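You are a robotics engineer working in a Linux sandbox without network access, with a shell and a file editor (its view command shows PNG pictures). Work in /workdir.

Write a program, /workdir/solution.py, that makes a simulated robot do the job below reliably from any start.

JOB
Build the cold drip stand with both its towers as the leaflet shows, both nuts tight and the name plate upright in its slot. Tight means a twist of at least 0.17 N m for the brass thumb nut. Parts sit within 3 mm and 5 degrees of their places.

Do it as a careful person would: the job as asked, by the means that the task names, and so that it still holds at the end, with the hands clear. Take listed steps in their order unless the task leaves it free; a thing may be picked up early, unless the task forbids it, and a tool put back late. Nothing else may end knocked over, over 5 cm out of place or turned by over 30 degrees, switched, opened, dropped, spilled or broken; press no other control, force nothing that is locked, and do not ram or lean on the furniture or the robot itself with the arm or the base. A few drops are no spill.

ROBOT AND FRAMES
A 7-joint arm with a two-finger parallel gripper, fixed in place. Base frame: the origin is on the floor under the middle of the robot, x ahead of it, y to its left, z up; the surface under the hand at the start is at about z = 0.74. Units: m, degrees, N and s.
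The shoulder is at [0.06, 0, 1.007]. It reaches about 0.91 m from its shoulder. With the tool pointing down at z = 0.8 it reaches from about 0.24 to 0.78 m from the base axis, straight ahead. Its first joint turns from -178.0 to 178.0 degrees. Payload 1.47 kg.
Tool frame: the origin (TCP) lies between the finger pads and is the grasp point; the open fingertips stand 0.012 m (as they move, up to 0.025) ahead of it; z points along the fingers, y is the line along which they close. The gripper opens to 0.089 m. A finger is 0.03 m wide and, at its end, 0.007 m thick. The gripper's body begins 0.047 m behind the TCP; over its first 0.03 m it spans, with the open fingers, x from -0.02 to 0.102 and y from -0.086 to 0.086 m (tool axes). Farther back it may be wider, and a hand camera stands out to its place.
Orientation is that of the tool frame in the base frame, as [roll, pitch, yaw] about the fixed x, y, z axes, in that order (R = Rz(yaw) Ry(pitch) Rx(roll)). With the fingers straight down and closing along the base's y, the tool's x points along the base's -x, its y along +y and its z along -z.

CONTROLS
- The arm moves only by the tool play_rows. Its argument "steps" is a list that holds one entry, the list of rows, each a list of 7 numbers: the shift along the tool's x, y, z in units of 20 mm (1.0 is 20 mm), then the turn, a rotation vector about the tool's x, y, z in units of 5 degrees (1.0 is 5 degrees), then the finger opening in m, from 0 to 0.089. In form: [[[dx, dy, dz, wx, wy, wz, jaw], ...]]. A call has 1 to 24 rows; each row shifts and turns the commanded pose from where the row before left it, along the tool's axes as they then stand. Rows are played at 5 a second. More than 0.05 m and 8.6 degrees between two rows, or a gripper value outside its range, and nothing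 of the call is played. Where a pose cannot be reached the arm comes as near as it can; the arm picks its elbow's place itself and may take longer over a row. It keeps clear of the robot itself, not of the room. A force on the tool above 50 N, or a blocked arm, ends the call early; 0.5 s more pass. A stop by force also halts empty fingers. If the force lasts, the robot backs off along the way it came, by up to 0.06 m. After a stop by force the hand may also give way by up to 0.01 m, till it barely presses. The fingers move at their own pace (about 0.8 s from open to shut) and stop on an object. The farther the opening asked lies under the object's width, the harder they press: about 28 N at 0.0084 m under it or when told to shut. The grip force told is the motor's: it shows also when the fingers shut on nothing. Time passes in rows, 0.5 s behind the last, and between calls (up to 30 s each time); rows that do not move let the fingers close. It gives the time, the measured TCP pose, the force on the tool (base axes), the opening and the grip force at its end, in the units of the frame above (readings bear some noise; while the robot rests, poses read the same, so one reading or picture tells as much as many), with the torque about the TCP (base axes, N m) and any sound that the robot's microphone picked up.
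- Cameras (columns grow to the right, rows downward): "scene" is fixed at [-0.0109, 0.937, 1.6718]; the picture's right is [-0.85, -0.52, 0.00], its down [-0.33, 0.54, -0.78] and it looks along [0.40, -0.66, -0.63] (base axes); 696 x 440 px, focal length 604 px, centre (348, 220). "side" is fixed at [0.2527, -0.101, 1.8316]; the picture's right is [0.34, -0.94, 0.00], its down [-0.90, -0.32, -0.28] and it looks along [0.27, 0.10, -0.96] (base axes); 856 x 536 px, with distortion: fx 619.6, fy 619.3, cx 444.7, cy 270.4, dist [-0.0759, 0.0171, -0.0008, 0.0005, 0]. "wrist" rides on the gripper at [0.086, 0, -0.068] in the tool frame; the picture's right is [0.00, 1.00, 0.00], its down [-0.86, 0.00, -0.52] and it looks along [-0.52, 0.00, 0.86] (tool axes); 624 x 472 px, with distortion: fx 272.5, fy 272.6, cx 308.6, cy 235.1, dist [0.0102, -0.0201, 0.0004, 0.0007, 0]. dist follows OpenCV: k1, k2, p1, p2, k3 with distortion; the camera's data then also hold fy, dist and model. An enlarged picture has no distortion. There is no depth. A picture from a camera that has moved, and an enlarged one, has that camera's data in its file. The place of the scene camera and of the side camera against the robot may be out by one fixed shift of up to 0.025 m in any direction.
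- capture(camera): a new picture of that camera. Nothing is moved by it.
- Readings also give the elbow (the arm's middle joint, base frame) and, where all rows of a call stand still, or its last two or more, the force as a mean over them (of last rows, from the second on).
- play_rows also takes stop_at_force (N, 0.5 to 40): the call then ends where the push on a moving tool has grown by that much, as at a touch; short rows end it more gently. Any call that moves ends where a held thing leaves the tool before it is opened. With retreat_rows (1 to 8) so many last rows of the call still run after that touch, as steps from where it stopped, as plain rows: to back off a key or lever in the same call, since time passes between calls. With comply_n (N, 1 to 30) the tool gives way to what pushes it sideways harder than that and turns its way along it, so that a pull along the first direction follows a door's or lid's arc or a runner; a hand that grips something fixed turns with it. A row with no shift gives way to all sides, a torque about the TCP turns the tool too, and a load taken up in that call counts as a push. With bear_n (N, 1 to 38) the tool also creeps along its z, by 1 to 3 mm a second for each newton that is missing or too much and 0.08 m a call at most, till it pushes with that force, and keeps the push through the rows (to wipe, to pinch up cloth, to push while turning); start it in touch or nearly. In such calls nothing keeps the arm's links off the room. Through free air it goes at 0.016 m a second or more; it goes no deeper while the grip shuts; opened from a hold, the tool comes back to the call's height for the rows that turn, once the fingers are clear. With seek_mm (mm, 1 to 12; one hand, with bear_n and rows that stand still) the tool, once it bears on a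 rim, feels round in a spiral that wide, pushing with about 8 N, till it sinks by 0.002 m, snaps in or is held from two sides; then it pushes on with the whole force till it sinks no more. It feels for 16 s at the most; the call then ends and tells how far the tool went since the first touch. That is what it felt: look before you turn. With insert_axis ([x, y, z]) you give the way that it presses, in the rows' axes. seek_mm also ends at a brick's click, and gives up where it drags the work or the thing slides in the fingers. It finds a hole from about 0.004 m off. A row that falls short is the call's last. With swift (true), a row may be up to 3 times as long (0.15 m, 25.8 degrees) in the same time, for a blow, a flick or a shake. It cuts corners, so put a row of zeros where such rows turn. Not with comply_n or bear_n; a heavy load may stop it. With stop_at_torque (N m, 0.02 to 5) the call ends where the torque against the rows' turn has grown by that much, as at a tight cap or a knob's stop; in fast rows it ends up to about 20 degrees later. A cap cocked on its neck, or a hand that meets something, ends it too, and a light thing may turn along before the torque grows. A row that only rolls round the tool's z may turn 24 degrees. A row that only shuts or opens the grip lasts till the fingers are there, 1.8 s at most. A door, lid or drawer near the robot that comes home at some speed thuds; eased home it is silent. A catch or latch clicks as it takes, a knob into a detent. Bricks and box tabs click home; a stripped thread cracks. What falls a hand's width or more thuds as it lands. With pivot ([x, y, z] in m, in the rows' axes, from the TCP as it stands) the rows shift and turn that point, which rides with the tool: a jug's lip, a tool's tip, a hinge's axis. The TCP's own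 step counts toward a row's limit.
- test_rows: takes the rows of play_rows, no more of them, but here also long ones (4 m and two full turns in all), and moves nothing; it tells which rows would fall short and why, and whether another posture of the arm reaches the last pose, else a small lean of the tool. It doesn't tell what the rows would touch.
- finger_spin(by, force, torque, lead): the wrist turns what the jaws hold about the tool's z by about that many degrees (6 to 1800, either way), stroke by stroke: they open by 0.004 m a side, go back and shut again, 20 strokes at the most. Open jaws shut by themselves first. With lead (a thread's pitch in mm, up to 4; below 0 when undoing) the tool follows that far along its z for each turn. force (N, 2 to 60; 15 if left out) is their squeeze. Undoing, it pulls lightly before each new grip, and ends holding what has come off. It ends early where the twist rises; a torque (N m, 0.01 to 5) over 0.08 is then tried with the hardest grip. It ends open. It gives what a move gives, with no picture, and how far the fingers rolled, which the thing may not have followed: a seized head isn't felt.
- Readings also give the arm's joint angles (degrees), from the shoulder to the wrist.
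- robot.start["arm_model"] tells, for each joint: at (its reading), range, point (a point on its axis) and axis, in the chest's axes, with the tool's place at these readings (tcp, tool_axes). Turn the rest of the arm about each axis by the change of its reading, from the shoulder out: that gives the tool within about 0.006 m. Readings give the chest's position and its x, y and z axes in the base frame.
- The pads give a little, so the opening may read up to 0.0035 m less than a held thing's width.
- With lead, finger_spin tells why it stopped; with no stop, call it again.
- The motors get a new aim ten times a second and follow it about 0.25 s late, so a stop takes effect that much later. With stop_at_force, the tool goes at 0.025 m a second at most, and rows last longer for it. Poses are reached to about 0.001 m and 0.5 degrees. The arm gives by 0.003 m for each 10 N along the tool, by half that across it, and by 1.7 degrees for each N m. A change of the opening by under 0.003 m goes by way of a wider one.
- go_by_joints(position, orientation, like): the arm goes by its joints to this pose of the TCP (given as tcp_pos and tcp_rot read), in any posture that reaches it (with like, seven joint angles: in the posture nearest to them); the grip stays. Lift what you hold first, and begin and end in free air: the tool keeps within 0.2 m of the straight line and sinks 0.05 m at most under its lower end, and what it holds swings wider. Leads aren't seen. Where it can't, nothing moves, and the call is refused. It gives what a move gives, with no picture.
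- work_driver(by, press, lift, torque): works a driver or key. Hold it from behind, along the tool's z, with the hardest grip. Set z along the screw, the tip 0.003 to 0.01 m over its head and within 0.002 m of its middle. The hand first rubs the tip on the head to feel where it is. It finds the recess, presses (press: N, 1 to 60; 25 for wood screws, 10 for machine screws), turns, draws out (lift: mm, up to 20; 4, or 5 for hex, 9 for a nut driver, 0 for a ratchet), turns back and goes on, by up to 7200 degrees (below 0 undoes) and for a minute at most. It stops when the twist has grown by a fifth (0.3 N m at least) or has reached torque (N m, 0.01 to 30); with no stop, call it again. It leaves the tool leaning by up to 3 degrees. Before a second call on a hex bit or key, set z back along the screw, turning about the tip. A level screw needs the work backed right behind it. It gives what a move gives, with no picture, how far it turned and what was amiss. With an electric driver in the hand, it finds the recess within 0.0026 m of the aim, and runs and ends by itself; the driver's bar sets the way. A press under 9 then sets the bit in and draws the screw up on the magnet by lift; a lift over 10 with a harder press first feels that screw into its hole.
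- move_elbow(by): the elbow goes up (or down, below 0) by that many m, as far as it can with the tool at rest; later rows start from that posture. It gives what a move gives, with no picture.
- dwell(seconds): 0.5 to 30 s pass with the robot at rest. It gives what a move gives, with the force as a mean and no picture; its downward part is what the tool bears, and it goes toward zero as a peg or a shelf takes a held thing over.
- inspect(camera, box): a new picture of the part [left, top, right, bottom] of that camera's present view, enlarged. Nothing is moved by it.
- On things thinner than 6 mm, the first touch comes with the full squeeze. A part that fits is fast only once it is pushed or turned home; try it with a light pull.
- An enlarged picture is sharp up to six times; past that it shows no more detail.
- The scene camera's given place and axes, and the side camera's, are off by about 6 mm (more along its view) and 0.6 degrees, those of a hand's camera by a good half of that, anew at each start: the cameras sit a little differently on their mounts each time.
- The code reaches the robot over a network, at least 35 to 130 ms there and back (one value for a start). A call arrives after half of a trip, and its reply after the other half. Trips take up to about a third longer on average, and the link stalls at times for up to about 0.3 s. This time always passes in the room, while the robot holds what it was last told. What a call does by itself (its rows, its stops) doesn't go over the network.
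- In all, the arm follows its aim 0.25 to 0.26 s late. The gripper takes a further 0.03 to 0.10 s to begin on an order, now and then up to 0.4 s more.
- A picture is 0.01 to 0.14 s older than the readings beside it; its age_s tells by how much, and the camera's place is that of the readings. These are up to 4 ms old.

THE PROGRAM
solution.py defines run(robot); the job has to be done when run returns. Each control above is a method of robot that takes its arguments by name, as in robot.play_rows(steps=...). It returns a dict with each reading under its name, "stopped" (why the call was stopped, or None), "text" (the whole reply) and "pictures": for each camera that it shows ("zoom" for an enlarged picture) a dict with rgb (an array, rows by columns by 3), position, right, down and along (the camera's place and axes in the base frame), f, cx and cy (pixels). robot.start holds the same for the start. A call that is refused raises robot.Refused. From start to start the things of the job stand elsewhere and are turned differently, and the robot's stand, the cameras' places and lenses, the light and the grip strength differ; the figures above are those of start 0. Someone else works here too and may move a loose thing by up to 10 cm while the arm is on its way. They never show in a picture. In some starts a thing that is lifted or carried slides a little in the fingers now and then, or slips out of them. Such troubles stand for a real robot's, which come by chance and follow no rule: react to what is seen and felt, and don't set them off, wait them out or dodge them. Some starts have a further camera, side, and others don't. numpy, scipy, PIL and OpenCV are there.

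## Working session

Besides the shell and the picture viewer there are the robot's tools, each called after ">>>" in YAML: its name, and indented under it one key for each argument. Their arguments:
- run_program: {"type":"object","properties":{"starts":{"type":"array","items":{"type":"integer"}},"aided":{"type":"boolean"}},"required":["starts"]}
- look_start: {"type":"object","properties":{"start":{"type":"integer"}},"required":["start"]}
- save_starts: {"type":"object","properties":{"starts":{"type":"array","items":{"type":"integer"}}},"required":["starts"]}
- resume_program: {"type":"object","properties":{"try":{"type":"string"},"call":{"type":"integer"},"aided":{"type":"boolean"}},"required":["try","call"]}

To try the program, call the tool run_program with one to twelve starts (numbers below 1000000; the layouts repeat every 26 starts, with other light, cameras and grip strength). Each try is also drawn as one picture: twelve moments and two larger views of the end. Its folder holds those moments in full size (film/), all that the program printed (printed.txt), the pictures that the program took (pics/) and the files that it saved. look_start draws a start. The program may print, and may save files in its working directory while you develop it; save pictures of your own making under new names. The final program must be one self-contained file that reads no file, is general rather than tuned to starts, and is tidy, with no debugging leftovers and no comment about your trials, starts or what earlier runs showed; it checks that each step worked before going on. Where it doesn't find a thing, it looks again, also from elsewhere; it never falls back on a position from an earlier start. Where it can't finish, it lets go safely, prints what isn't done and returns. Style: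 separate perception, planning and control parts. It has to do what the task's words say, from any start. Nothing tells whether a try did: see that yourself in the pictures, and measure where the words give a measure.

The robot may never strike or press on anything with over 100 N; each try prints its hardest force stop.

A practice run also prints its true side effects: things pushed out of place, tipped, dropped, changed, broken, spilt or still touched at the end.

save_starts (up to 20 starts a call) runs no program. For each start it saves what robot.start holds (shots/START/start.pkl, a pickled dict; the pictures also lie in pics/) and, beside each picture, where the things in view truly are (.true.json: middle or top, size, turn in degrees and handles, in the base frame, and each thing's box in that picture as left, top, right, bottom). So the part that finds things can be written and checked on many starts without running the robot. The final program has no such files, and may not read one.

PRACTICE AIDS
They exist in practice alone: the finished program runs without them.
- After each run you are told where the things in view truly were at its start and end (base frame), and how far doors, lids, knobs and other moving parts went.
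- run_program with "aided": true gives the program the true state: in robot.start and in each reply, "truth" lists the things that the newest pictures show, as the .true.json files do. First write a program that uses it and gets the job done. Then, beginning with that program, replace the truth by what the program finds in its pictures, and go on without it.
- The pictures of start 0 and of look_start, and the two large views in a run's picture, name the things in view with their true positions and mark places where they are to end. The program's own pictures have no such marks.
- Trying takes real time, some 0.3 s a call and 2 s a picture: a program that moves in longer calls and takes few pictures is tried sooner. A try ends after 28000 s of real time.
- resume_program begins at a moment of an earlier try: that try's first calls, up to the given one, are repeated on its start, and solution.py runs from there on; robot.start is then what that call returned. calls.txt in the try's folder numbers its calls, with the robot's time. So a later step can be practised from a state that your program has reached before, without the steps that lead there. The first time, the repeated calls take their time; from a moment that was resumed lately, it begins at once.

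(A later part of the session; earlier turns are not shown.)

>>> run_program:
  starts: [52,53,54,55,56,57,58,59,60,61,62,63]
  aided: true

```text
start 52: the program ran to its end; ended at 694 s after 353 calls; force stops 0; side effects: none; picture: runs/031_start52/film.png
truly, at the start (base frame, m): amber carafe middle [0.526, 0.248, 0.777], turned 93.0 degrees; wooden column middle [0.36, 0.401, 0.788], turned -54.0 degrees; clear brew glass middle [0.472, 0.342, 0.774], turned -94.0 degrees; steel filter basket middle [0.646, 0.209, 0.762], turned 23.0 degrees; white spreader disc middle [0.67, 0.356, 0.748], turned 82.0 degrees; black drip valve middle [0.49, 0.459, 0.754], turned -98.0 degrees; blue water tank middle [0.286, 0.305, 0.769], turned -129.0 degrees; wooden tank lid middle [0.677, 0.451, 0.752], turned 40.0 degrees; amber carafe middle [0.72, -0.319, 0.777], turned -60.0 degrees; wooden column middle [0.614, 0.102, 0.788], turned 71.0 degrees; clear brew glass middle [0.522, -0.198, 0.774], turned -138.0 degrees; steel filter basket middle [0.369, -0.404, 0.762], turned -166.0 degrees; white spreader disc middle [0.535, -0.293, 0.748], turned -97.0 degrees; black drip valve middle [0.413, -0.2, 0.754], turned -94.0 degrees; blue water tank middle [0.575, -0.436, 0.769], turned -118.0 degrees; wooden tank lid middle [0.403, -0.294, 0.752], turned -18.0 degrees
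truly, at the end (base frame, m): amber carafe middle [0.517, 0.062, 0.801], turned -106.0 degrees; wooden column middle [0.517, -0.088, 0.812], turned -93.0 degrees; clear brew glass middle [0.472, 0.342, 0.774], turned -94.0 degrees; steel filter basket middle [0.646, 0.209, 0.762], turned 23.0 degrees; white spreader disc middle [0.67, 0.356, 0.748], turned 82.0 degrees; black drip valve middle [0.49, 0.459, 0.754], turned -98.0 degrees; blue water tank middle [0.286, 0.305, 0.769], turned -129.0 degrees; wooden tank lid middle [0.677, 0.451, 0.752], turned 40.0 degrees; amber carafe middle [0.517, -0.023, 0.801], turned 60.0 degrees; wooden column middle [0.517, 0.128, 0.812], turned 22.0 degrees; clear brew glass middle [0.522, -0.198, 0.774], turned -138.0 degrees; steel filter basket middle [0.369, -0.404, 0.762], turned -166.0 degrees; white spreader disc middle [0.535, -0.293, 0.748], turned -97.0 degrees; black drip valve middle [0.413, -0.2, 0.754], turned -94.0 degrees; blue water tank middle [0.575, -0.436, 0.769], turned -118.0 degrees; wooden tank lid middle [0.403, -0.294, 0.752], turned -18.0 degrees
7 J7 -90  
   _play2      t690 n12 [516.6  20.9 989.6] err [0.2 0.5 0. ] F [-0.1, -0.1, 0.3] w 88.9/0 J3 -16 J7 -89  
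   _play2      t694 n13 [ 390.3   11.5 1119.1] err [ 0.5 -0.5 -0.9] F [-0.1, 0.3, 0.5] w 88.9/0 J3 -7 J7 3  
Not done: thumb nut, brew glass, brew glass, filter basket, filter basket, spreader disc, spreader disc, drip valve, drip valve, water tank, water tank, tank lid, tank lid
====================================================================================================================================================================================================================================================================================================================================================================================================================================================================================================================================================================================================================================================================================================================================================================================================================================================================================================================================================================================================================================================================================================================================================================================================================================================================================================================================================================================================================================================================================================================================================================================================================================================================================================================================================================================================================================================================================================================================================================================================================================================================================================================================================================================

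start 53: the program ran to its end; ended at 2231 s after 1003 calls; force stops 0; side effects: drip brewer0 is still touched; picture: runs/031_start53/film.png
truly, at the start (base frame, m): amber carafe middle [0.471, 0.584, 0.777], turned -70.0 degrees; wooden column middle [0.37, 0.368, 0.788], turned -58.0 degrees; clear brew glass middle [0.481, 0.264, 0.774], turned -56.0 degrees; steel filter basket middle [0.287, 0.362, 0.762], turned 163.0 degrees; white spreader disc middle [0.558, 0.422, 0.748], turned 23.0 degrees; black drip valve middle [0.455, 0.36, 0.754], turned -171.0 degrees; blue water tank middle [0.695, 0.494, 0.769], turned -5.0 degrees; wooden tank lid middle [0.636, 0.247, 0.752], turned 86.0 degrees; amber carafe middle [0.718, -0.217, 0.777], turned 133.0 degrees; wooden column middle [0.395, -0.042, 0.788], turned -50.0 degrees; clear brew glass middle [0.64, -0.326, 0.774], turned -97.0 degrees; steel filter basket middle [0.587, -0.147, 0.762], turned 33.0 degrees; white spreader disc middle [0.307, -0.264, 0.748], turned -59.0 degrees; black drip valve middle [0.289, -0.097, 0.754], turned 160.0 degrees; blue water tank middle [0.472, -0.42, 0.769], turned -92.0 degrees; wooden tank lid middle [0.563, -0.254, 0.752], turned 176.0 degrees
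truly, at the end (base frame, m): amber carafe middle [0.516, 0.028, 0.801], turned -40.0 degrees; wooden column middle [0.517, -0.038, 0.812], turned 113.0 degrees; clear brew glass middle [0.118, 0.135, 0.767], turned -81.0 degrees; steel filter basket middle [0.287, 0.362, 0.762], turned 163.0 degrees; white spreader disc middle [0.558, 0.422, 0.748], turned 23.0 degrees; black drip valve middle [0.343, 0.537, 0.754], turned -151.0 degrees; blue water tank middle [0.695, 0.494, 0.769], turned -5.0 degrees; wooden tank lid middle [0.656, 0.276, 0.752], turned 87.0 degrees; amber carafe middle [0.517, 0.113, 0.801], turned 144.0 degrees; wooden column middle [0.516, 0.178, 0.812], turned -38.0 degrees; clear brew glass middle [0.694, -0.322, 0.771], turned -116.0 degrees; steel filter basket middle [0.587, -0.147, 0.762], turned 33.0 degrees; white spreader disc middle [0.307, -0.264, 0.748], turned -59.0 degrees; black drip valve middle [0.289, -0.097, 0.754], turned 160.0 degrees; blue water tank middle [0.472, -0.42, 0.769], turned -92.0 degrees; wooden tank lid middle [0.563, -0.254, 0.752], turned 176.0 degrees
1 J7 -78  
    straighten [75.2, -19.4, -40.8, 102.4, -12.5, 92.5, -78.2] [29.5, -13.8, -4.7, 102.9, -1.2, 90.8, -88.9] 2227.6
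   _play2      t2231 n15 [ 386.9   42.6 1120.4] err [-0.2 -0.9  0.4] F [0.3, 0.5, -0.2] w 89.1/0 J3 -0 J7 -0  
Not done: brew glass, brew glass, filter basket, filter basket, spreader disc, spreader disc, drip valve, drip valve, water tank, water tank, tank lid, tank lid
====================================================================================================================================================================================================================================================================================================================================================================================================================================================================================================================================================================================================================================================================================================================================================================================================================================================================================================================================================================================================================================================================================================================================================================================================================================================================================================================================================================================================================================================================================================================================================================================================================================================================================================================================================================================================================================================================================================================================================================================================================================================================================================================================================================================

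start 54: the program ran to its end; ended at 781 s after 370 calls; force stops 0; side effects: none; picture: runs/031_start54/film.png
truly, at the start (base frame, m): amber carafe middle [0.159, 0.426, 0.777], turned 153.0 degrees; wooden column middle [0.353, 0.772, 0.788], turned 90.0 degrees; clear brew glass middle [0.276, 0.824, 0.774], turned -16.0 degrees; steel filter basket middle [0.108, 0.538, 0.762], turned 20.0 degrees; white spreader disc middle [0.019, 0.634, 0.748], turned -92.0 degrees; black drip valve middle [0.231, 0.569, 0.754], turned -1.0 degrees; blue water tank middle [0.101, 0.703, 0.769], turned 100.0 degrees; wooden tank lid middle [0.376, 0.59, 0.752], turned -123.0 degrees; amber carafe middle [0.61, 0.335, 0.777], turned 0.0 degrees; wooden column middle [0.456, 0.181, 0.788], turned -55.0 degrees; clear brew glass middle [0.376, 0.255, 0.774], turned -146.0 degrees; steel filter basket middle [0.74, 0.04, 0.762], turned -21.0 degrees; white spreader disc middle [0.508, 0.005, 0.748], turned -74.0 degrees; black drip valve middle [0.631, 0.105, 0.754], turned 20.0 degrees; blue water tank middle [0.48, 0.101, 0.769], turned -141.0 degrees; wooden tank lid middle [0.783, 0.288, 0.752], turned 34.0 degrees
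truly, at the end (base frame, m): amber carafe middle [0.357, 0.445, 0.801], turned 133.0 degrees; wooden column middle [0.343, 0.842, 0.753], turned -160.0 degrees; clear brew glass middle [0.276, 0.824, 0.774], turned -16.0 degrees; steel filter basket middle [0.108, 0.538, 0.762], turned 20.0 degrees; white spreader disc middle [0.019, 0.634, 0.748], turned -92.0 degrees; black drip valve middle [0.231, 0.569, 0.754], turned -1.0 degrees; blue water tank middle [0.101, 0.703, 0.769], turned 100.0 degrees; wooden tank lid middle [0.193, 0.653, 0.752], turned -107.0 degrees; amber carafe middle [0.417, 0.385, 0.801], turned -159.0 degrees; wooden column middle [0.311, 0.491, 0.812], turned -23.0 degrees; clear brew glass middle [0.376, 0.255, 0.774], turned -146.0 degrees; steel filter basket middle [0.74, 0.04, 0.762], turned -21.0 degrees; white spreader disc middle [0.508, 0.005, 0.748], turned -74.0 degrees; black drip valve middle [0.631, 0.105, 0.754], turned 20.0 degrees; blue water tank middle [0.48, 0.101, 0.769], turned -141.0 degrees; wooden tank lid middle [0.783, 0.288, 0.752], turned 34.0 degrees
0.7, 13.3, 71.0, 82.1, -12.6, 93.2, -80.8] [66.6, 5.5, 5.3, 82.2, -0.6, 92.1, -89.3] 777.0
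   _play2      t781 n15 [ 268.2  256.8 1119.9] err [ 0.7  0.2 -0.1] F [0.1, -0.2, -0.2] w 88.6/0 J3 1 J7 -0  
Not done: column, shelf, thumb nut, thumb nut, brew glass, brew glass, filter basket, filter basket, spreader disc, spreader disc, drip valve, drip valve, water tank, water tank, tank lid, tank lid
============================================================================================================================================================================================================================================================================================================================================================================================================================================================================================================================================================================================================================================================================================================================================================================================================================================================================================================================================================================================================================================================================================================================================================================================================================================================================================================================================================================================================================================================================================================================================================================================================================================================================================================================================================================================================================================================================================================================================================================================================================================================================================================================================================================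========

start 55: the program ran to its end; ended at 936 s after 407 calls; force stops 0; side effects: drip carafe1 on the floor; picture: runs/031_start55/film.png
truly, at the start (base frame, m): amber carafe middle [0.253, 0.382, 0.777], turned 116.0 degrees; wooden column middle [0.452, 0.516, 0.788], turned 149.0 degrees; clear brew glass middle [0.366, 0.555, 0.774], turned -108.0 degrees; steel filter basket middle [0.172, 0.436, 0.762], turned 31.0 degrees; white spreader disc middle [0.501, 0.457, 0.748], turned 45.0 degrees; black drip valve middle [0.062, 0.604, 0.754], turned 9.0 degrees; blue water tank middle [0.201, 0.545, 0.769], turned 47.0 degrees; wooden tank lid middle [0.353, 0.721, 0.752], turned 35.0 degrees; amber carafe middle [0.618, 0.17, 0.777], turned -31.0 degrees; wooden column middle [0.605, 0.353, 0.788], turned -33.0 degrees; clear brew glass middle [0.894, 0.234, 0.774], turned 161.0 degrees; steel filter basket middle [0.667, 0.07, 0.762], turned 32.0 degrees; white spreader disc middle [0.347, 0.266, 0.748], turned -4.0 degrees; black drip valve middle [0.465, 0.055, 0.754], turned 48.0 degrees; blue water tank middle [0.723, 0.148, 0.769], turned 46.0 degrees; wooden tank lid middle [0.611, -0.037, 0.752], turned -163.0 degrees
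truly, at the end (base frame, m): amber carafe middle [0.463, 0.339, 0.801], turned -94.0 degrees; wooden column middle [0.452, 0.516, 0.788], turned 149.0 degrees; clear brew glass middle [0.366, 0.555, 0.774], turned -108.0 degrees; steel filter basket middle [0.172, 0.436, 0.762], turned 31.0 degrees; white spreader disc middle [0.501, 0.457, 0.748], turned 45.0 degrees; black drip valve middle [0.062, 0.604, 0.754], turned 9.0 degrees; blue water tank middle [0.201, 0.545, 0.769], turned 47.0 degrees; wooden tank lid middle [0.353, 0.721, 0.752], turned 35.0 degrees; amber carafe middle [0.389, -0.13, 0.028], turned -99.0 degrees; wooden column middle [0.605, 0.353, 0.788], turned -33.0 degrees; clear brew glass middle [0.738, -0.02, 0.774], turned 143.0 degrees; steel filter basket middle [0.667, 0.07, 0.762], turned 32.0 degrees; white spreader disc middle [0.347, 0.266, 0.748], turned -4.0 degrees; black drip valve middle [0.471, 0.063, 0.754], turned 42.0 degrees; blue water tank middle [0.723, 0.148, 0.769], turned 46.0 degrees; wooden tank lid middle [0.611, -0.037, 0.752], turned -163.0 degrees
9 989. ] err [-0.2  0.3 -1.1] F [-0.2, -0.1, -0.1] w 88.3/0 J3 -20 J7 -78  
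   _play2      t936 n13 [ 325.8  196.1 1119.9] err [ 0.7 -0.4 -0.1] F [-1.0, 0.7, 0.0] w 88.3/0 J3 -3 J7 1  
Not done: carafe, column, column, shelf, thumb nut, thumb nut, brew glass, brew glass, filter basket, filter basket, spreader disc, spreader disc, drip valve, drip valve, water tank, water tank, tank lid, tank lid
=============================================================================================================================================================================================================================================================================================================================================================================================================================================================================================================================================================================================================================================================================================================================================================================================================================================================================================================================================================================================================================================================================================================================================================================================================================================================================================================================================================================================================================================================================================================================================================================================================================================================================================================================================================================================================================================================================================================================================================================================================================================================================================================================================================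=======================

start 56: the program ran to its end; ended at 1420 s after 709 calls; force stops 0; side effects: none; picture: runs/031_start56/film.png
truly, at the start (base frame, m): amber carafe middle [0.286, 0.654, 0.777], turned -145.0 degrees; wooden column middle [0.133, 0.673, 0.788], turned 31.0 degrees; clear brew glass middle [0.433, 0.514, 0.774], turned -6.0 degrees; steel filter basket middle [0.2, 0.472, 0.762], turned -140.0 degrees; white spreader disc middle [0.143, 0.563, 0.748], turned 161.0 degrees; black drip valve middle [-0.042, 0.553, 0.754], turned 38.0 degrees; blue water tank middle [0.064, 0.484, 0.769], turned 38.0 degrees; wooden tank lid middle [0.133, 0.384, 0.752], turned 66.0 degrees; amber carafe middle [0.576, 0.372, 0.777], turned 140.0 degrees; wooden column middle [0.424, 0.175, 0.788], turned 116.0 degrees; clear brew glass middle [0.669, 0.227, 0.774], turned 46.0 degrees; steel filter basket middle [0.438, 0.046, 0.762], turned 125.0 degrees; white spreader disc middle [0.694, 0.014, 0.748], turned -35.0 degrees; black drip valve middle [0.571, 0.122, 0.754], turned -158.0 degrees; blue water tank middle [0.729, 0.308, 0.769], turned 55.0 degrees; wooden tank lid middle [0.742, 0.161, 0.752], turned 151.0 degrees
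truly, at the end (base frame, m): amber carafe middle [0.452, 0.35, 0.801], turned -74.0 degrees; wooden column middle [0.498, 0.303, 0.812], turned 8.0 degrees; clear brew glass middle [0.174, 0.1, 0.08], turned -27.0 degrees; steel filter basket middle [0.2, 0.472, 0.762], turned -140.0 degrees; white spreader disc middle [0.143, 0.563, 0.748], turned 161.0 degrees; black drip valve middle [-0.042, 0.553, 0.754], turned 38.0 degrees; blue water tank middle [0.064, 0.484, 0.769], turned 38.0 degrees; wooden tank lid middle [0.133, 0.384, 0.752], turned 66.0 degrees; amber carafe middle [0.393, 0.41, 0.801], turned -20.0 degrees; wooden column middle [0.346, 0.456, 0.812], turned 137.0 degrees; clear brew glass middle [0.392, 0.41, 0.886], turned -169.0 degrees; steel filter basket middle [0.438, 0.046, 0.762], turned 125.0 degrees; white spreader disc middle [0.694, 0.014, 0.748], turned -35.0 degrees; black drip valve middle [0.571, 0.122, 0.754], turned -158.0 degrees; blue water tank middle [0.731, 0.308, 0.769], turned 56.0 degrees; wooden tank lid middle [0.742, 0.161, 0.752], turned 151.0 degrees
] w 80.2/0 J3 16 J7 -81  
   _play2      t1416 n12 [ 392.5  409.5 1008.6] err [-0.5  0.5 -0.5] F [-0.5, -0.5, 1.4] w 80.2/0 J3 17 J7 -81  
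   _play2      t1420 n13 [ 289.1  237.4 1118.7] err [-0.8  0.7 -1.3] F [0.2, 0.2, -0.1] w 80.2/0 J3 14 J7 -7  
Not done: brew glass, filter basket, filter basket, spreader disc, spreader disc, drip valve, drip valve, water tank, water tank, tank lid, tank lid
====================================================================================================================================================================================================================================================================================================================================================================================================================================================================================================================================================================================================================================================================================================================================================================================================================================================================================================================================================================================================================================================================================================================================================================================================================================================================================================================================================================================================================================================================================================================================================================================================================================================================================================================================================================================================================================================================================================================================================================================================================================================================================================================================================================================

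start 57: the program ran to its end; ended at 860 s after 418 calls; force stops 0; side effects: none; picture: runs/031_start57/film.png
truly, at the start (base frame, m): amber carafe middle [0.348, 0.423, 0.777], turned -127.0 degrees; wooden column middle [0.212, 0.595, 0.788], turned -125.0 degrees; clear brew glass middle [0.179, 0.503, 0.774], turned -174.0 degrees; steel filter basket middle [0.303, 0.553, 0.762], turned -86.0 degrees; white spreader disc middle [0.273, 0.39, 0.748], turned -153.0 degrees; black drip valve middle [0.338, 0.678, 0.754], turned -116.0 degrees; blue water tank middle [0.515, 0.553, 0.769], turned -32.0 degrees; wooden tank lid middle [0.403, 0.521, 0.752], turned 140.0 degrees; amber carafe middle [0.765, 0.312, 0.777], turned 101.0 degrees; wooden column middle [0.473, 0.215, 0.788], turned -66.0 degrees; clear brew glass middle [0.797, 0.079, 0.774], turned 137.0 degrees; steel filter basket middle [0.389, 0.274, 0.762], turned -83.0 degrees; white spreader disc middle [0.575, 0.12, 0.748], turned -78.0 degrees; black drip valve middle [0.471, 0.1, 0.754], turned 107.0 degrees; blue water tank middle [0.674, 0.191, 0.769], turned -150.0 degrees; wooden tank lid middle [0.781, -0.033, 0.752], turned -41.0 degrees
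truly, at the end (base frame, m): amber carafe middle [0.012, 0.656, 0.768], turned -176.0 degrees; wooden column middle [0.212, 0.595, 0.788], turned -125.0 degrees; clear brew glass middle [0.179, 0.503, 0.774], turned -174.0 degrees; steel filter basket middle [0.302, 0.549, 0.762], turned -99.0 degrees; white spreader disc middle [0.273, 0.39, 0.748], turned -153.0 degrees; black drip valve middle [0.338, 0.678, 0.754], turned -116.0 degrees; blue water tank middle [0.143, 0.694, 0.769], turned -15.0 degrees; wooden tank lid middle [0.458, 0.616, 0.752], turned 162.0 degrees; amber carafe middle [0.715, 0.338, 0.768], turned 56.0 degrees; wooden column middle [0.473, 0.215, 0.788], turned -66.0 degrees; clear brew glass middle [0.797, 0.079, 0.774], turned 137.0 degrees; steel filter basket middle [0.389, 0.274, 0.762], turned -83.0 degrees; white spreader disc middle [0.575, 0.12, 0.748], turned -78.0 degrees; black drip valve middle [0.471, 0.1, 0.754], turned 107.0 degrees; blue water tank middle [0.674, 0.191, 0.769], turned -150.0 degrees; wooden tank lid middle [0.781, -0.033, 0.752], turned -41.0 degrees
err [ 1.  -0.1  1. ] F [0.2, -0.1, 0.4] w 56.6/0 J3 -30 J7 -12  
   _play2      t860 n20 [ 320.9  200.6 1121.7] err [-1.7  0.7  1.7] F [-0.1, 0.5, -0.4] w 56.6/0 J3 -20 J7 11  
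Not done: carafe, carafe, column, column, shelf, thumb nut, thumb nut, brew glass, brew glass, filter basket, filter basket, spreader disc, spreader disc, drip valve, drip valve, water tank, water tank, tank lid, tank lid
====================================================================================================================================================================================================================================================================================================================================================================================================================================================================================================================================================================================================================================================================================================================================================================================================================================================================================================================================================================================================================================================================================================================================================================================================================================================================================================================================================================================================================================================================================================================================================================================================================================================================================================================================================================================================================================================================================================================================================================================================================================================================================================================================================================================

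start 58: the program ran to its end; ended at 1694 s after 867 calls; force stops 0; side effects: none; picture: runs/031_start58/film.png
truly, at the start (base frame, m): amber carafe middle [0.28, 0.561, 0.777], turned 135.0 degrees; wooden column middle [0.195, 0.332, 0.788], turned -177.0 degrees; clear brew glass middle [0.309, 0.676, 0.774], turned -94.0 degrees; steel filter basket middle [0.275, 0.448, 0.762], turned -135.0 degrees; white spreader disc middle [0.1, 0.389, 0.748], turned -13.0 degrees; black drip valve middle [0.158, 0.651, 0.754], turned -155.0 degrees; blue water tank middle [0.19, 0.49, 0.769], turned -10.0 degrees; wooden tank lid middle [0.437, 0.532, 0.752], turned 119.0 degrees; amber carafe middle [0.659, 0.165, 0.777], turned 49.0 degrees; wooden column middle [0.733, -0.027, 0.788], turned -133.0 degrees; clear brew glass middle [0.725, 0.086, 0.774], turned 133.0 degrees; steel filter basket middle [0.505, 0.081, 0.762], turned 136.0 degrees; white spreader disc middle [0.413, 0.061, 0.748], turned -53.0 degrees; black drip valve middle [0.694, 0.274, 0.754], turned 59.0 degrees; blue water tank middle [0.651, -0.015, 0.769], turned -127.0 degrees; wooden tank lid middle [0.594, 0.061, 0.752], turned -39.0 degrees
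truly, at the end (base frame, m): amber carafe middle [0.427, 0.374, 0.801], turned -76.0 degrees; wooden column middle [0.381, 0.421, 0.812], turned 157.0 degrees; clear brew glass middle [0.488, 0.313, 0.886], turned 156.0 degrees; steel filter basket middle [0.488, 0.314, 0.906], turned -115.0 degrees; white spreader disc middle [-0.138, 0.13, 0.049], turned -72.0 degrees; black drip valve middle [0.158, 0.651, 0.754], turned -155.0 degrees; blue water tank middle [0.19, 0.49, 0.769], turned -10.0 degrees; wooden tank lid middle [0.409, 0.563, 0.752], turned 112.0 degrees; amber carafe middle [0.488, 0.314, 0.801], turned -101.0 degrees; wooden column middle [0.533, 0.268, 0.812], turned -68.0 degrees; clear brew glass middle [0.427, 0.375, 0.886], turned 153.0 degrees; steel filter basket middle [0.427, 0.375, 0.906], turned 111.0 degrees; white spreader disc middle [0.426, 0.375, 0.916], turned -24.0 degrees; black drip valve middle [0.694, 0.274, 0.754], turned 59.0 degrees; blue water tank middle [0.651, -0.015, 0.769], turned -127.0 degrees; wooden tank lid middle [0.594, 0.061, 0.752], turned -39.0 degrees
92.4 409.  999.6] err [-0.7 -0.7 -0.3] F [-0.1, 0.3, -0.4] w 88.6/0 J3 15 J7 -86  
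   _play2      t1691 n12 [ 492.4  409.2 1049.8] err [-0.6 -0.4 -0.1] F [0.6, -0.4, -0.9] w 88.6/0 J3 15 J7 -86  
   _play2      t1694 n13 [ 308.1  217.5 1117.7] err [ 0.5 -0.7 -2.3] F [0.5, -0.4, 0.7] w 88.6/0 J3 10 J7 -6  
Not done: spreader disc, drip valve, drip valve, water tank, water tank, tank lid, tank lid
====================================================================================================================================================================================================================================================================================================================================================================================================================================================================================================================================================================================================================================================================================================================================================================================================================================================================================================================================================================================================================================================================================================================================================================================================================================================================================================================================================================================================================================================================================================================================================================================================================================================================================================================================================================================================================================================================================================================================================================================================================================================================================================================================================================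================

start 59: the program ran to its end; ended at 929 s after 439 calls; force stops 0; side effects: none; picture: runs/031_start59/film.png
truly, at the start (base frame, m): amber carafe middle [0.452, 0.549, 0.777], turned 65.0 degrees; wooden column middle [0.184, 0.438, 0.788], turned 127.0 degrees; clear brew glass middle [0.054, 0.505, 0.774], turned 147.0 degrees; steel filter basket middle [0.191, 0.794, 0.762], turned 88.0 degrees; white spreader disc middle [0.258, 0.576, 0.748], turned -69.0 degrees; black drip valve middle [0.241, 0.38, 0.754], turned 36.0 degrees; blue water tank middle [0.157, 0.601, 0.769], turned -96.0 degrees; wooden tank lid middle [0.086, 0.72, 0.752], turned -135.0 degrees; amber carafe middle [0.633, 0.393, 0.777], turned -68.0 degrees; wooden column middle [0.766, 0.18, 0.788], turned 66.0 degrees; clear brew glass middle [0.681, 0.196, 0.774], turned 66.0 degrees; steel filter basket middle [0.552, 0.218, 0.762], turned 121.0 degrees; white spreader disc middle [0.578, 0.318, 0.748], turned 127.0 degrees; black drip valve middle [0.387, 0.128, 0.754], turned 76.0 degrees; blue water tank middle [0.791, 0.36, 0.769], turned -31.0 degrees; wooden tank lid middle [0.543, 0.012, 0.752], turned 79.0 degrees
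truly, at the end (base frame, m): amber carafe middle [0.357, 0.445, 0.801], turned -115.0 degrees; wooden column middle [0.31, 0.491, 0.812], turned 97.0 degrees; clear brew glass middle [0.054, 0.505, 0.774], turned 147.0 degrees; steel filter basket middle [0.191, 0.794, 0.762], turned 88.0 degrees; white spreader disc middle [0.258, 0.576, 0.748], turned -69.0 degrees; black drip valve middle [0.241, 0.38, 0.754], turned 36.0 degrees; blue water tank middle [0.157, 0.601, 0.769], turned -96.0 degrees; wooden tank lid middle [0.086, 0.72, 0.752], turned -135.0 degrees; amber carafe middle [0.417, 0.385, 0.801], turned 132.0 degrees; wooden column middle [0.463, 0.338, 0.812], turned 6.0 degrees; clear brew glass middle [0.681, 0.196, 0.774], turned 66.0 degrees; steel filter basket middle [0.552, 0.218, 0.762], turned 121.0 degrees; white spreader disc middle [0.578, 0.318, 0.748], turned 127.0 degrees; black drip valve middle [0.387, 0.128, 0.754], turned 76.0 degrees; blue water tank middle [0.791, 0.36, 0.769], turned -31.0 degrees; wooden tank lid middle [0.543, 0.012, 0.752], turned 79.0 degrees
 -3 J7 -72  
   _play2      t926 n12 [309.  492.2 982.2] err [-0.9  0.9  0.1] F [0.1, 0.3, -0.4] w 47.4/0 J3 -2 J7 -72  
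   _play2      t929 n12 [ 266.5  259.2 1122.2] err [0.9 1.1 2.2] F [-0.5, 0.8, 0.4] w 47.4/0 J3 -4 J7 2  
Not done: thumb nut, brew glass, brew glass, filter basket, filter basket, spreader disc, spreader disc, drip valve, drip valve, water tank, water tank, tank lid, tank lid
====================================================================================================================================================================================================================================================================================================================================================================================================================================================================================================================================================================================================================================================================================================================================================================================================================================================================================================================================================================================================================================================================================================================================================================================================================================================================================================================================================================================================================================================================================================================================================================================================================================================================================================================================================================================================================================================================================================================================================================================================================================================================================================================================================================================

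start 60: the program ran to its end; ended at 788 s after 516 calls; force stops 0; side effects: none; picture: runs/031_start60/film.png
truly, at the start (base frame, m): amber carafe middle [0.12, 0.386, 0.777], turned -95.0 degrees; wooden column middle [0.155, 0.471, 0.788], turned -27.0 degrees; clear brew glass middle [0.121, 0.708, 0.774], turned 31.0 degrees; steel filter basket middle [0.371, 0.568, 0.762], turned -59.0 degrees; white spreader disc middle [0.242, 0.579, 0.748], turned -150.0 degrees; black drip valve middle [0.121, 0.539, 0.754], turned 71.0 degrees; blue water tank middle [0.322, 0.664, 0.769], turned -101.0 degrees; wooden tank lid middle [0.338, 0.783, 0.752], turned 11.0 degrees; amber carafe middle [0.569, 0.405, 0.777], turned 47.0 degrees; wooden column middle [0.751, 0.362, 0.788], turned -164.0 degrees; clear brew glass middle [0.684, 0.193, 0.774], turned -77.0 degrees; steel filter basket middle [0.489, 0.478, 0.762], turned -111.0 degrees; white spreader disc middle [0.746, 0.275, 0.748], turned 80.0 degrees; black drip valve middle [0.539, 0.059, 0.754], turned -25.0 degrees; blue water tank middle [0.62, 0.273, 0.769], turned 53.0 degrees; wooden tank lid middle [0.468, 0.147, 0.752], turned -174.0 degrees
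truly, at the end (base frame, m): amber carafe middle [0.453, 0.35, 0.801], turned 14.0 degrees; wooden column middle [0.346, 0.457, 0.812], turned -67.0 degrees; clear brew glass middle [0.453, 0.35, 0.886], turned -100.0 degrees; steel filter basket middle [0.453, 0.35, 0.906], turned -149.0 degrees; white spreader disc middle [0.392, 0.412, 0.916], turned 179.0 degrees; black drip valve middle [0.392, 0.411, 0.935], turned 31.0 degrees; blue water tank middle [0.453, 0.35, 0.971], turned 150.0 degrees; wooden tank lid middle [0.453, 0.349, 1.005], turned 72.0 degrees; amber carafe middle [0.392, 0.411, 0.801], turned -123.0 degrees; wooden column middle [0.498, 0.304, 0.812], turned -171.0 degrees; clear brew glass middle [0.392, 0.411, 0.886], turned -57.0 degrees; steel filter basket middle [0.392, 0.411, 0.906], turned -162.0 degrees; white spreader disc middle [0.453, 0.351, 0.916], turned 11.0 degrees; black drip valve middle [0.453, 0.35, 0.935], turned 12.0 degrees; blue water tank middle [0.392, 0.41, 0.971], turned 73.0 degrees; wooden tank lid middle [0.392, 0.41, 1.005], turned 84.0 degrees
 free [0.4 0.  0.3] tilt 0.2 scores 0.92 0.92
   _play2      t782 n1 [ 452.3  349.8 1062.1] err [-0.1  0.1  0.1] F [-0.3, 0.2, -0.1] w 40.3/0 J3 -14 J7 -95  
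   _play2      t785 n12 [ 452.3  349.3 1110.8] err [-0.1 -0.4 -1.3] F [-0.1, 0.1, 0.8] w 40.3/0 J3 -14 J7 -95  
   _play2      t788 n14 [ 288.   239.  1118.7] err [-0.   0.4 -1.3] F [0.3, -0.6, 0.6] w 40.3/0 J3 -4 J7 2  
The stand is built.
====================================================================================================================================================================================================================================================================================================================================================================================================================================================================================================================================================================================================================================================================================================================================================================================================================================================================================================================================================================================================================================================================================================================================================================================================================================================================================================================================================================================================================================================================================================================================================================================================================================================================================================================================================================================================================================================================================================================================================================================================================================================================================================================================================================================

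start 61: the program ran to its end; ended at 1082 s after 653 calls; force stops 0; side effects: none; picture: runs/031_start61/film.png
truly, at the start (base frame, m): amber carafe middle [0.726, -0.13, 0.777], turned 49.0 degrees; wooden column middle [0.762, -0.26, 0.788], turned 33.0 degrees; clear brew glass middle [0.574, 0.08, 0.774], turned 65.0 degrees; steel filter basket middle [0.66, 0.123, 0.762], turned 151.0 degrees; white spreader disc middle [0.581, -0.386, 0.748], turned -115.0 degrees; black drip valve middle [0.855, 0.024, 0.754], turned 165.0 degrees; blue water tank middle [0.868, -0.244, 0.769], turned -162.0 degrees; wooden tank lid middle [0.629, -0.154, 0.752], turned 49.0 degrees; amber carafe middle [0.291, -0.687, 0.777], turned 137.0 degrees; wooden column middle [0.285, -0.329, 0.788], turned -35.0 degrees; clear brew glass middle [0.217, -0.477, 0.774], turned 169.0 degrees; steel filter basket middle [0.644, -0.315, 0.762], turned -59.0 degrees; white spreader disc middle [0.39, -0.575, 0.748], turned 110.0 degrees; black drip valve middle [0.164, -0.362, 0.754], turned 0.0 degrees; blue water tank middle [0.342, -0.487, 0.769], turned 144.0 degrees; wooden tank lid middle [0.487, -0.456, 0.752], turned 37.0 degrees
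truly, at the end (base frame, m): amber carafe middle [0.516, -0.287, 0.801], turned -151.0 degrees; wooden column middle [0.409, -0.393, 0.812], turned 67.0 degrees; clear brew glass middle [0.455, -0.347, 0.886], turned 25.0 degrees; steel filter basket middle [0.455, -0.347, 0.906], turned 111.0 degrees; white spreader disc middle [0.517, -0.287, 0.916], turned -116.0 degrees; black drip valve middle [0.456, -0.347, 0.935], turned -155.0 degrees; blue water tank middle [0.456, -0.347, 0.971], turned -104.0 degrees; wooden tank lid middle [0.516, -0.286, 1.005], turned 19.0 degrees; amber carafe middle [0.456, -0.347, 0.801], turned -107.0 degrees; wooden column middle [0.562, -0.24, 0.812], turned -24.0 degrees; clear brew glass middle [0.517, -0.286, 0.886], turned -171.0 degrees; steel filter basket middle [0.517, -0.287, 0.906], turned -109.0 degrees; white spreader disc middle [0.455, -0.348, 0.916], turned 79.0 degrees; black drip valve middle [0.517, -0.287, 0.935], turned 30.0 degrees; blue water tank middle [0.517, -0.286, 0.971], turned -170.0 degrees; wooden tank lid middle [0.455, -0.347, 1.005], turned 53.0 degrees
 [ 0.2 -0.   0.2] tilt 0.2 scores 0.90 0.91
   _play2      t1075 n1 [ 455.9 -347.8 1061.8] err [-0.2 -0.7 -0. ] F [-0.4, -0.8, -0.5] w 39.4/0 J3 -1 J7 -86  
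   _play2      t1078 n12 [ 455.8 -347.3 1112.3] err [-0.3  0.   0.5] F [-0.4, 0.5, 0.6] w 39.4/0 J3 -1 J7 -86  
   _play2      t1082 n13 [ 324.6 -200.1 1118. ] err [ 1.9 -0.4 -2. ] F [-0.5, 0.1, 0.5] w 39.4/0 J3 4 J7 -1  
The stand is built.
====================================================================================================================================================================================================================================================================================================================================================================================================================================================================================================================================================================================================================================================================================================================================================================================================================================================================================================================================================================================================================================================================================================================================================================================================================================================================================================================================================================================================================================================================================================================================================================================================================================================================================================================================================================================================================================================================================================================================================================================================================================================================================================================================================================================

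start 62: the program ran to its end; ended at 862 s after 563 calls; force stops 0; side effects: none; picture: runs/031_start62/film.png
truly, at the start (base frame, m): amber carafe middle [0.655, 0.367, 0.777], turned -38.0 degrees; wooden column middle [0.559, 0.215, 0.788], turned -130.0 degrees; clear brew glass middle [0.535, 0.318, 0.774], turned -83.0 degrees; steel filter basket middle [0.493, 0.436, 0.762], turned -124.0 degrees; white spreader disc middle [0.352, 0.408, 0.748], turned 15.0 degrees; black drip valve middle [0.468, 0.563, 0.754], turned -54.0 degrees; blue water tank middle [0.367, 0.5, 0.769], turned 21.0 degrees; wooden tank lid middle [0.428, 0.302, 0.752], turned 8.0 degrees; amber carafe middle [0.626, -0.345, 0.777], turned -64.0 degrees; wooden column middle [0.533, -0.068, 0.788], turned 60.0 degrees; clear brew glass middle [0.644, -0.231, 0.774], turned 90.0 degrees; steel filter basket middle [0.417, -0.14, 0.762], turned 77.0 degrees; white spreader disc middle [0.528, -0.221, 0.748], turned -117.0 degrees; black drip valve middle [0.282, -0.025, 0.754], turned -89.0 degrees; blue water tank middle [0.324, -0.2, 0.769], turned 82.0 degrees; wooden tank lid middle [0.57, 0.015, 0.752], turned 105.0 degrees
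truly, at the end (base frame, m): amber carafe middle [0.468, 0.163, 0.801], turned 132.0 degrees; wooden column middle [0.467, 0.228, 0.812], turned -139.0 degrees; clear brew glass middle [0.467, 0.163, 0.886], turned -82.0 degrees; steel filter basket middle [0.467, 0.163, 0.906], turned -159.0 degrees; white spreader disc middle [0.467, 0.163, 0.916], turned -7.0 degrees; black drip valve middle [0.467, 0.163, 0.935], turned -94.0 degrees; blue water tank middle [0.468, 0.163, 0.971], turned -39.0 degrees; wooden tank lid middle [0.467, 0.163, 1.005], turned -19.0 degrees; amber carafe middle [0.467, 0.077, 0.801], turned 166.0 degrees; wooden column middle [0.467, 0.012, 0.812], turned 100.0 degrees; clear brew glass middle [0.467, 0.077, 0.886], turned 161.0 degrees; steel filter basket middle [0.468, 0.076, 0.906], turned 118.0 degrees; white spreader disc middle [0.468, 0.077, 0.916], turned -97.0 degrees; black drip valve middle [0.468, 0.076, 0.935], turned -60.0 degrees; blue water tank middle [0.467, 0.077, 0.971], turned 142.0 degrees; wooden tank lid middle [0.467, 0.077, 1.005], turned 120.0 degrees
 free [ 0.1 -0.1  0.1] tilt 0.2 scores 0.92 0.92
   _play2      t856 n1 [ 467.9   77.7 1060.6] err [ 0.7  0.1 -0.8] F [-0.1, -0.3, 0.5] w 39.6/0 J3 -5 J7 -78  
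   _play2      t859 n12 [ 467.5   78.2 1111.5] err [0.2 0.6 0.3] F [0.3, -0.3, -0.1] w 39.6/0 J3 -5 J7 -78  
   _play2      t862 n12 [ 379.1   79.8 1119.3] err [-0.8 -1.3 -0.7] F [-0.6, -0.2, 0.2] w 39.6/0 J3 6 J7 -3  
The stand is built.
====================================================================================================================================================================================================================================================================================================================================================================================================================================================================================================================================================================================================================================================================================================================================================================================================================================================================================================================================================================================================================================================================================================================================================================================================================================================================================================================================================================================================================================================================================================================================================================================================================================================================================================================================================================================================================================================================================================================================================================================================================================================================================================================================================================================

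start 63: the program ran to its end; ended at 850 s after 425 calls; force stops 0; side effects: none; picture: runs/031_start63/film.png
truly, at the start (base frame, m): amber carafe middle [0.641, 0.383, 0.777], turned 10.0 degrees; wooden column middle [0.368, 0.205, 0.788], turned -32.0 degrees; clear brew glass middle [0.608, 0.549, 0.774], turned 12.0 degrees; steel filter basket middle [0.411, 0.394, 0.762], turned 6.0 degrees; white spreader disc middle [0.423, 0.292, 0.748], turned 6.0 degrees; black drip valve middle [0.304, 0.545, 0.754], turned -153.0 degrees; blue water tank middle [0.611, 0.256, 0.769], turned -159.0 degrees; wooden tank lid middle [0.466, 0.5, 0.752], turned -70.0 degrees; amber carafe middle [0.648, -0.351, 0.777], turned 145.0 degrees; wooden column middle [0.653, 0.088, 0.788], turned -164.0 degrees; clear brew glass middle [0.782, -0.217, 0.774], turned -66.0 degrees; steel filter basket middle [0.551, -0.138, 0.762], turned -133.0 degrees; white spreader disc middle [0.262, -0.096, 0.748], turned 54.0 degrees; black drip valve middle [0.392, -0.104, 0.754], turned 120.0 degrees; blue water tank middle [0.464, -0.251, 0.769], turned 79.0 degrees; wooden tank lid middle [0.329, -0.262, 0.752], turned -41.0 degrees
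truly, at the end (base frame, m): amber carafe middle [0.517, 0.112, 0.801], turned 170.0 degrees; wooden column middle [0.517, 0.178, 0.812], turned -66.0 degrees; clear brew glass middle [0.608, 0.549, 0.774], turned 12.0 degrees; steel filter basket middle [0.411, 0.394, 0.762], turned 6.0 degrees; white spreader disc middle [0.423, 0.292, 0.748], turned 6.0 degrees; black drip valve middle [0.304, 0.545, 0.754], turned -153.0 degrees; blue water tank middle [0.614, 0.275, 0.769], turned -157.0 degrees; wooden tank lid middle [0.466, 0.5, 0.752], turned -70.0 degrees; amber carafe middle [0.518, 0.027, 0.801], turned 6.0 degrees; wooden column middle [0.591, 0.042, 0.753], turned 5.0 degrees; clear brew glass middle [0.782, -0.217, 0.774], turned -66.0 degrees; steel filter basket middle [0.551, -0.138, 0.762], turned -133.0 degrees; white spreader disc middle [0.262, -0.096, 0.748], turned 54.0 degrees; black drip valve middle [0.392, -0.104, 0.754], turned 120.0 degrees; blue water tank middle [0.464, -0.251, 0.769], turned 79.0 degrees; wooden tank lid middle [0.329, -0.262, 0.752], turned -41.0 degrees
    t847 n12 [590.1  41.4 988.6] err [-0.5  0.1 -1.1] F [0.5, 0.3, 0.4] w 88.8/0 J3 -6 J7 -91  
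   _play2      t850 n14 [ 385.    61.3 1121.2] err [0.7 0.4 1.2] F [-0.4, 0.0, 0.2] w 88.8/0 J3 0 J7 0  
Not done: column, shelf, thumb nut, thumb nut, brew glass, brew glass, filter basket, filter basket, spreader disc, spreader disc, drip valve, drip valve, water tank, water tank, tank lid, tank lid
=================================================================================================================================================================================================================================================================================================================================================================================================================================================================================================================================================================================================================================================================================================================================================================================================================================================================================================================================================================================================================================================================================================================================================================================================================================================================================================================================================================================================================================================================================================================================================================================================================================================================================================================================================================================================================================================================================================================================================================================================================================================================================================================================================================================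===
```

```bash
cd /workdir; cp solution_v4.py solution.py; for s in 52 53 54 55 56 57 58 59 60 61 62 63; do echo "== $s drops $(grep -c ^DROP runs/031_start$s/printed.txt)"; grep -E "^(DROP|Look|Stop|Traceback)" runs/031_start$s/printed.txt | grep -v "slipped out" | sed 's/Looking again: /L:/' | uniq -c | tail -4 | cut -c6-100; done
```

```text
== 52 drops 2
 1 DROP column [517. 128. 947.] height 159 t 174 
 1 DROP thumb nut [576.  73. 907.] height 159 t 326 
 5 L:the thumb nut can't be reached.
 1 Stopped: the thumb nut can't be reached.
== 53 drops 7
 1 DROP brew glass [ 640. -327.  852.] height 78 t 1286 
 1 DROP brew glass [ 645. -254.  852.] height 78 t 1741 
 1 L:no brew glass was found.
 1 Stopped: no brew glass was found.
== 54 drops 2
 1 DROP column [456. 181. 904.] height 116 t 205 
 1 DROP column [353. 772. 876.] height 88 t 321 
 4 L:the column can't be reached.
 1 Stopped: the column can't be reached.
== 55 drops 3
 1 DROP carafe [526.  -5. 894.] height 116 t 313 
 1 DROP carafe [454.  51. 884.] height 116 t 422 
 1 L:no carafe was found.
 1 Stopped: no carafe was found.
== 56 drops 6
 1 DROP brew glass [566. 324. 928.] height 154 t 767 
 1 DROP brew glass [327. 349. 928.] height 154 t 934 
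 1 L:no brew glass was found.
 1 Stopped: no brew glass was found.
== 57 drops 5
 1 DROP water tank [429. 600. 885.] height 116 t 164 
 1 DROP carafe [348. 423. 894.] height 116 t 335 
 1 DROP carafe [298. 532. 899.] height 116 t 541 
 1 DROP carafe [113. 565. 894.] height 116 t 706 
== 58 drops 8
 1 DROP spreader disc [348. 386. 959.] height 210 t 1096 
 1 DROP spreader disc [396. 394. 959.] height 210 t 1174 
 2 L:the spreader disc can't be reached.
 1 Stopped: the spreader disc can't be reached.
== 59 drops 2
 1 DROP thumb nut [206. 567. 836.] height 88 t 256 
 1 DROP thumb nut [584. 212. 836.] height 88 t 438 
 1 L:no thumb nut was found.
 1 Stopped: no thumb nut was found.
== 60 drops 2
 1 DROP column [573. 358. 876.] height 88 t 205 
 1 DROP tank lid [ 442.  310. 1034.] height 282 t 654 
== 61 drops 5
 1 DROP column [ 718. -221.  876.] height 88 t 322 
 1 DROP column [ 563. -329.  886.] height 98 t 419 
 1 DROP water tank [ 867. -244.  885.] height 116 t 512 
 1 DROP water tank [ 342. -487.  880.] height 111 t 895 
== 62 drops 3
 1 DROP filter basket [501. 323. 874.] height 112 t 397 
 1 DROP spreader disc [518. -37. 899.] height 150 t 539 
 1 DROP water tank [367. 500. 847.] height 78 t 698 
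== 63 drops 4
 1 DROP column [588.  17. 876.] height 88 t 461 
 1 DROP column [652.  -4. 842.] height 88 t 567 
 3 L:the column can't be reached.
 1 Stopped: the column can't be reached.
```

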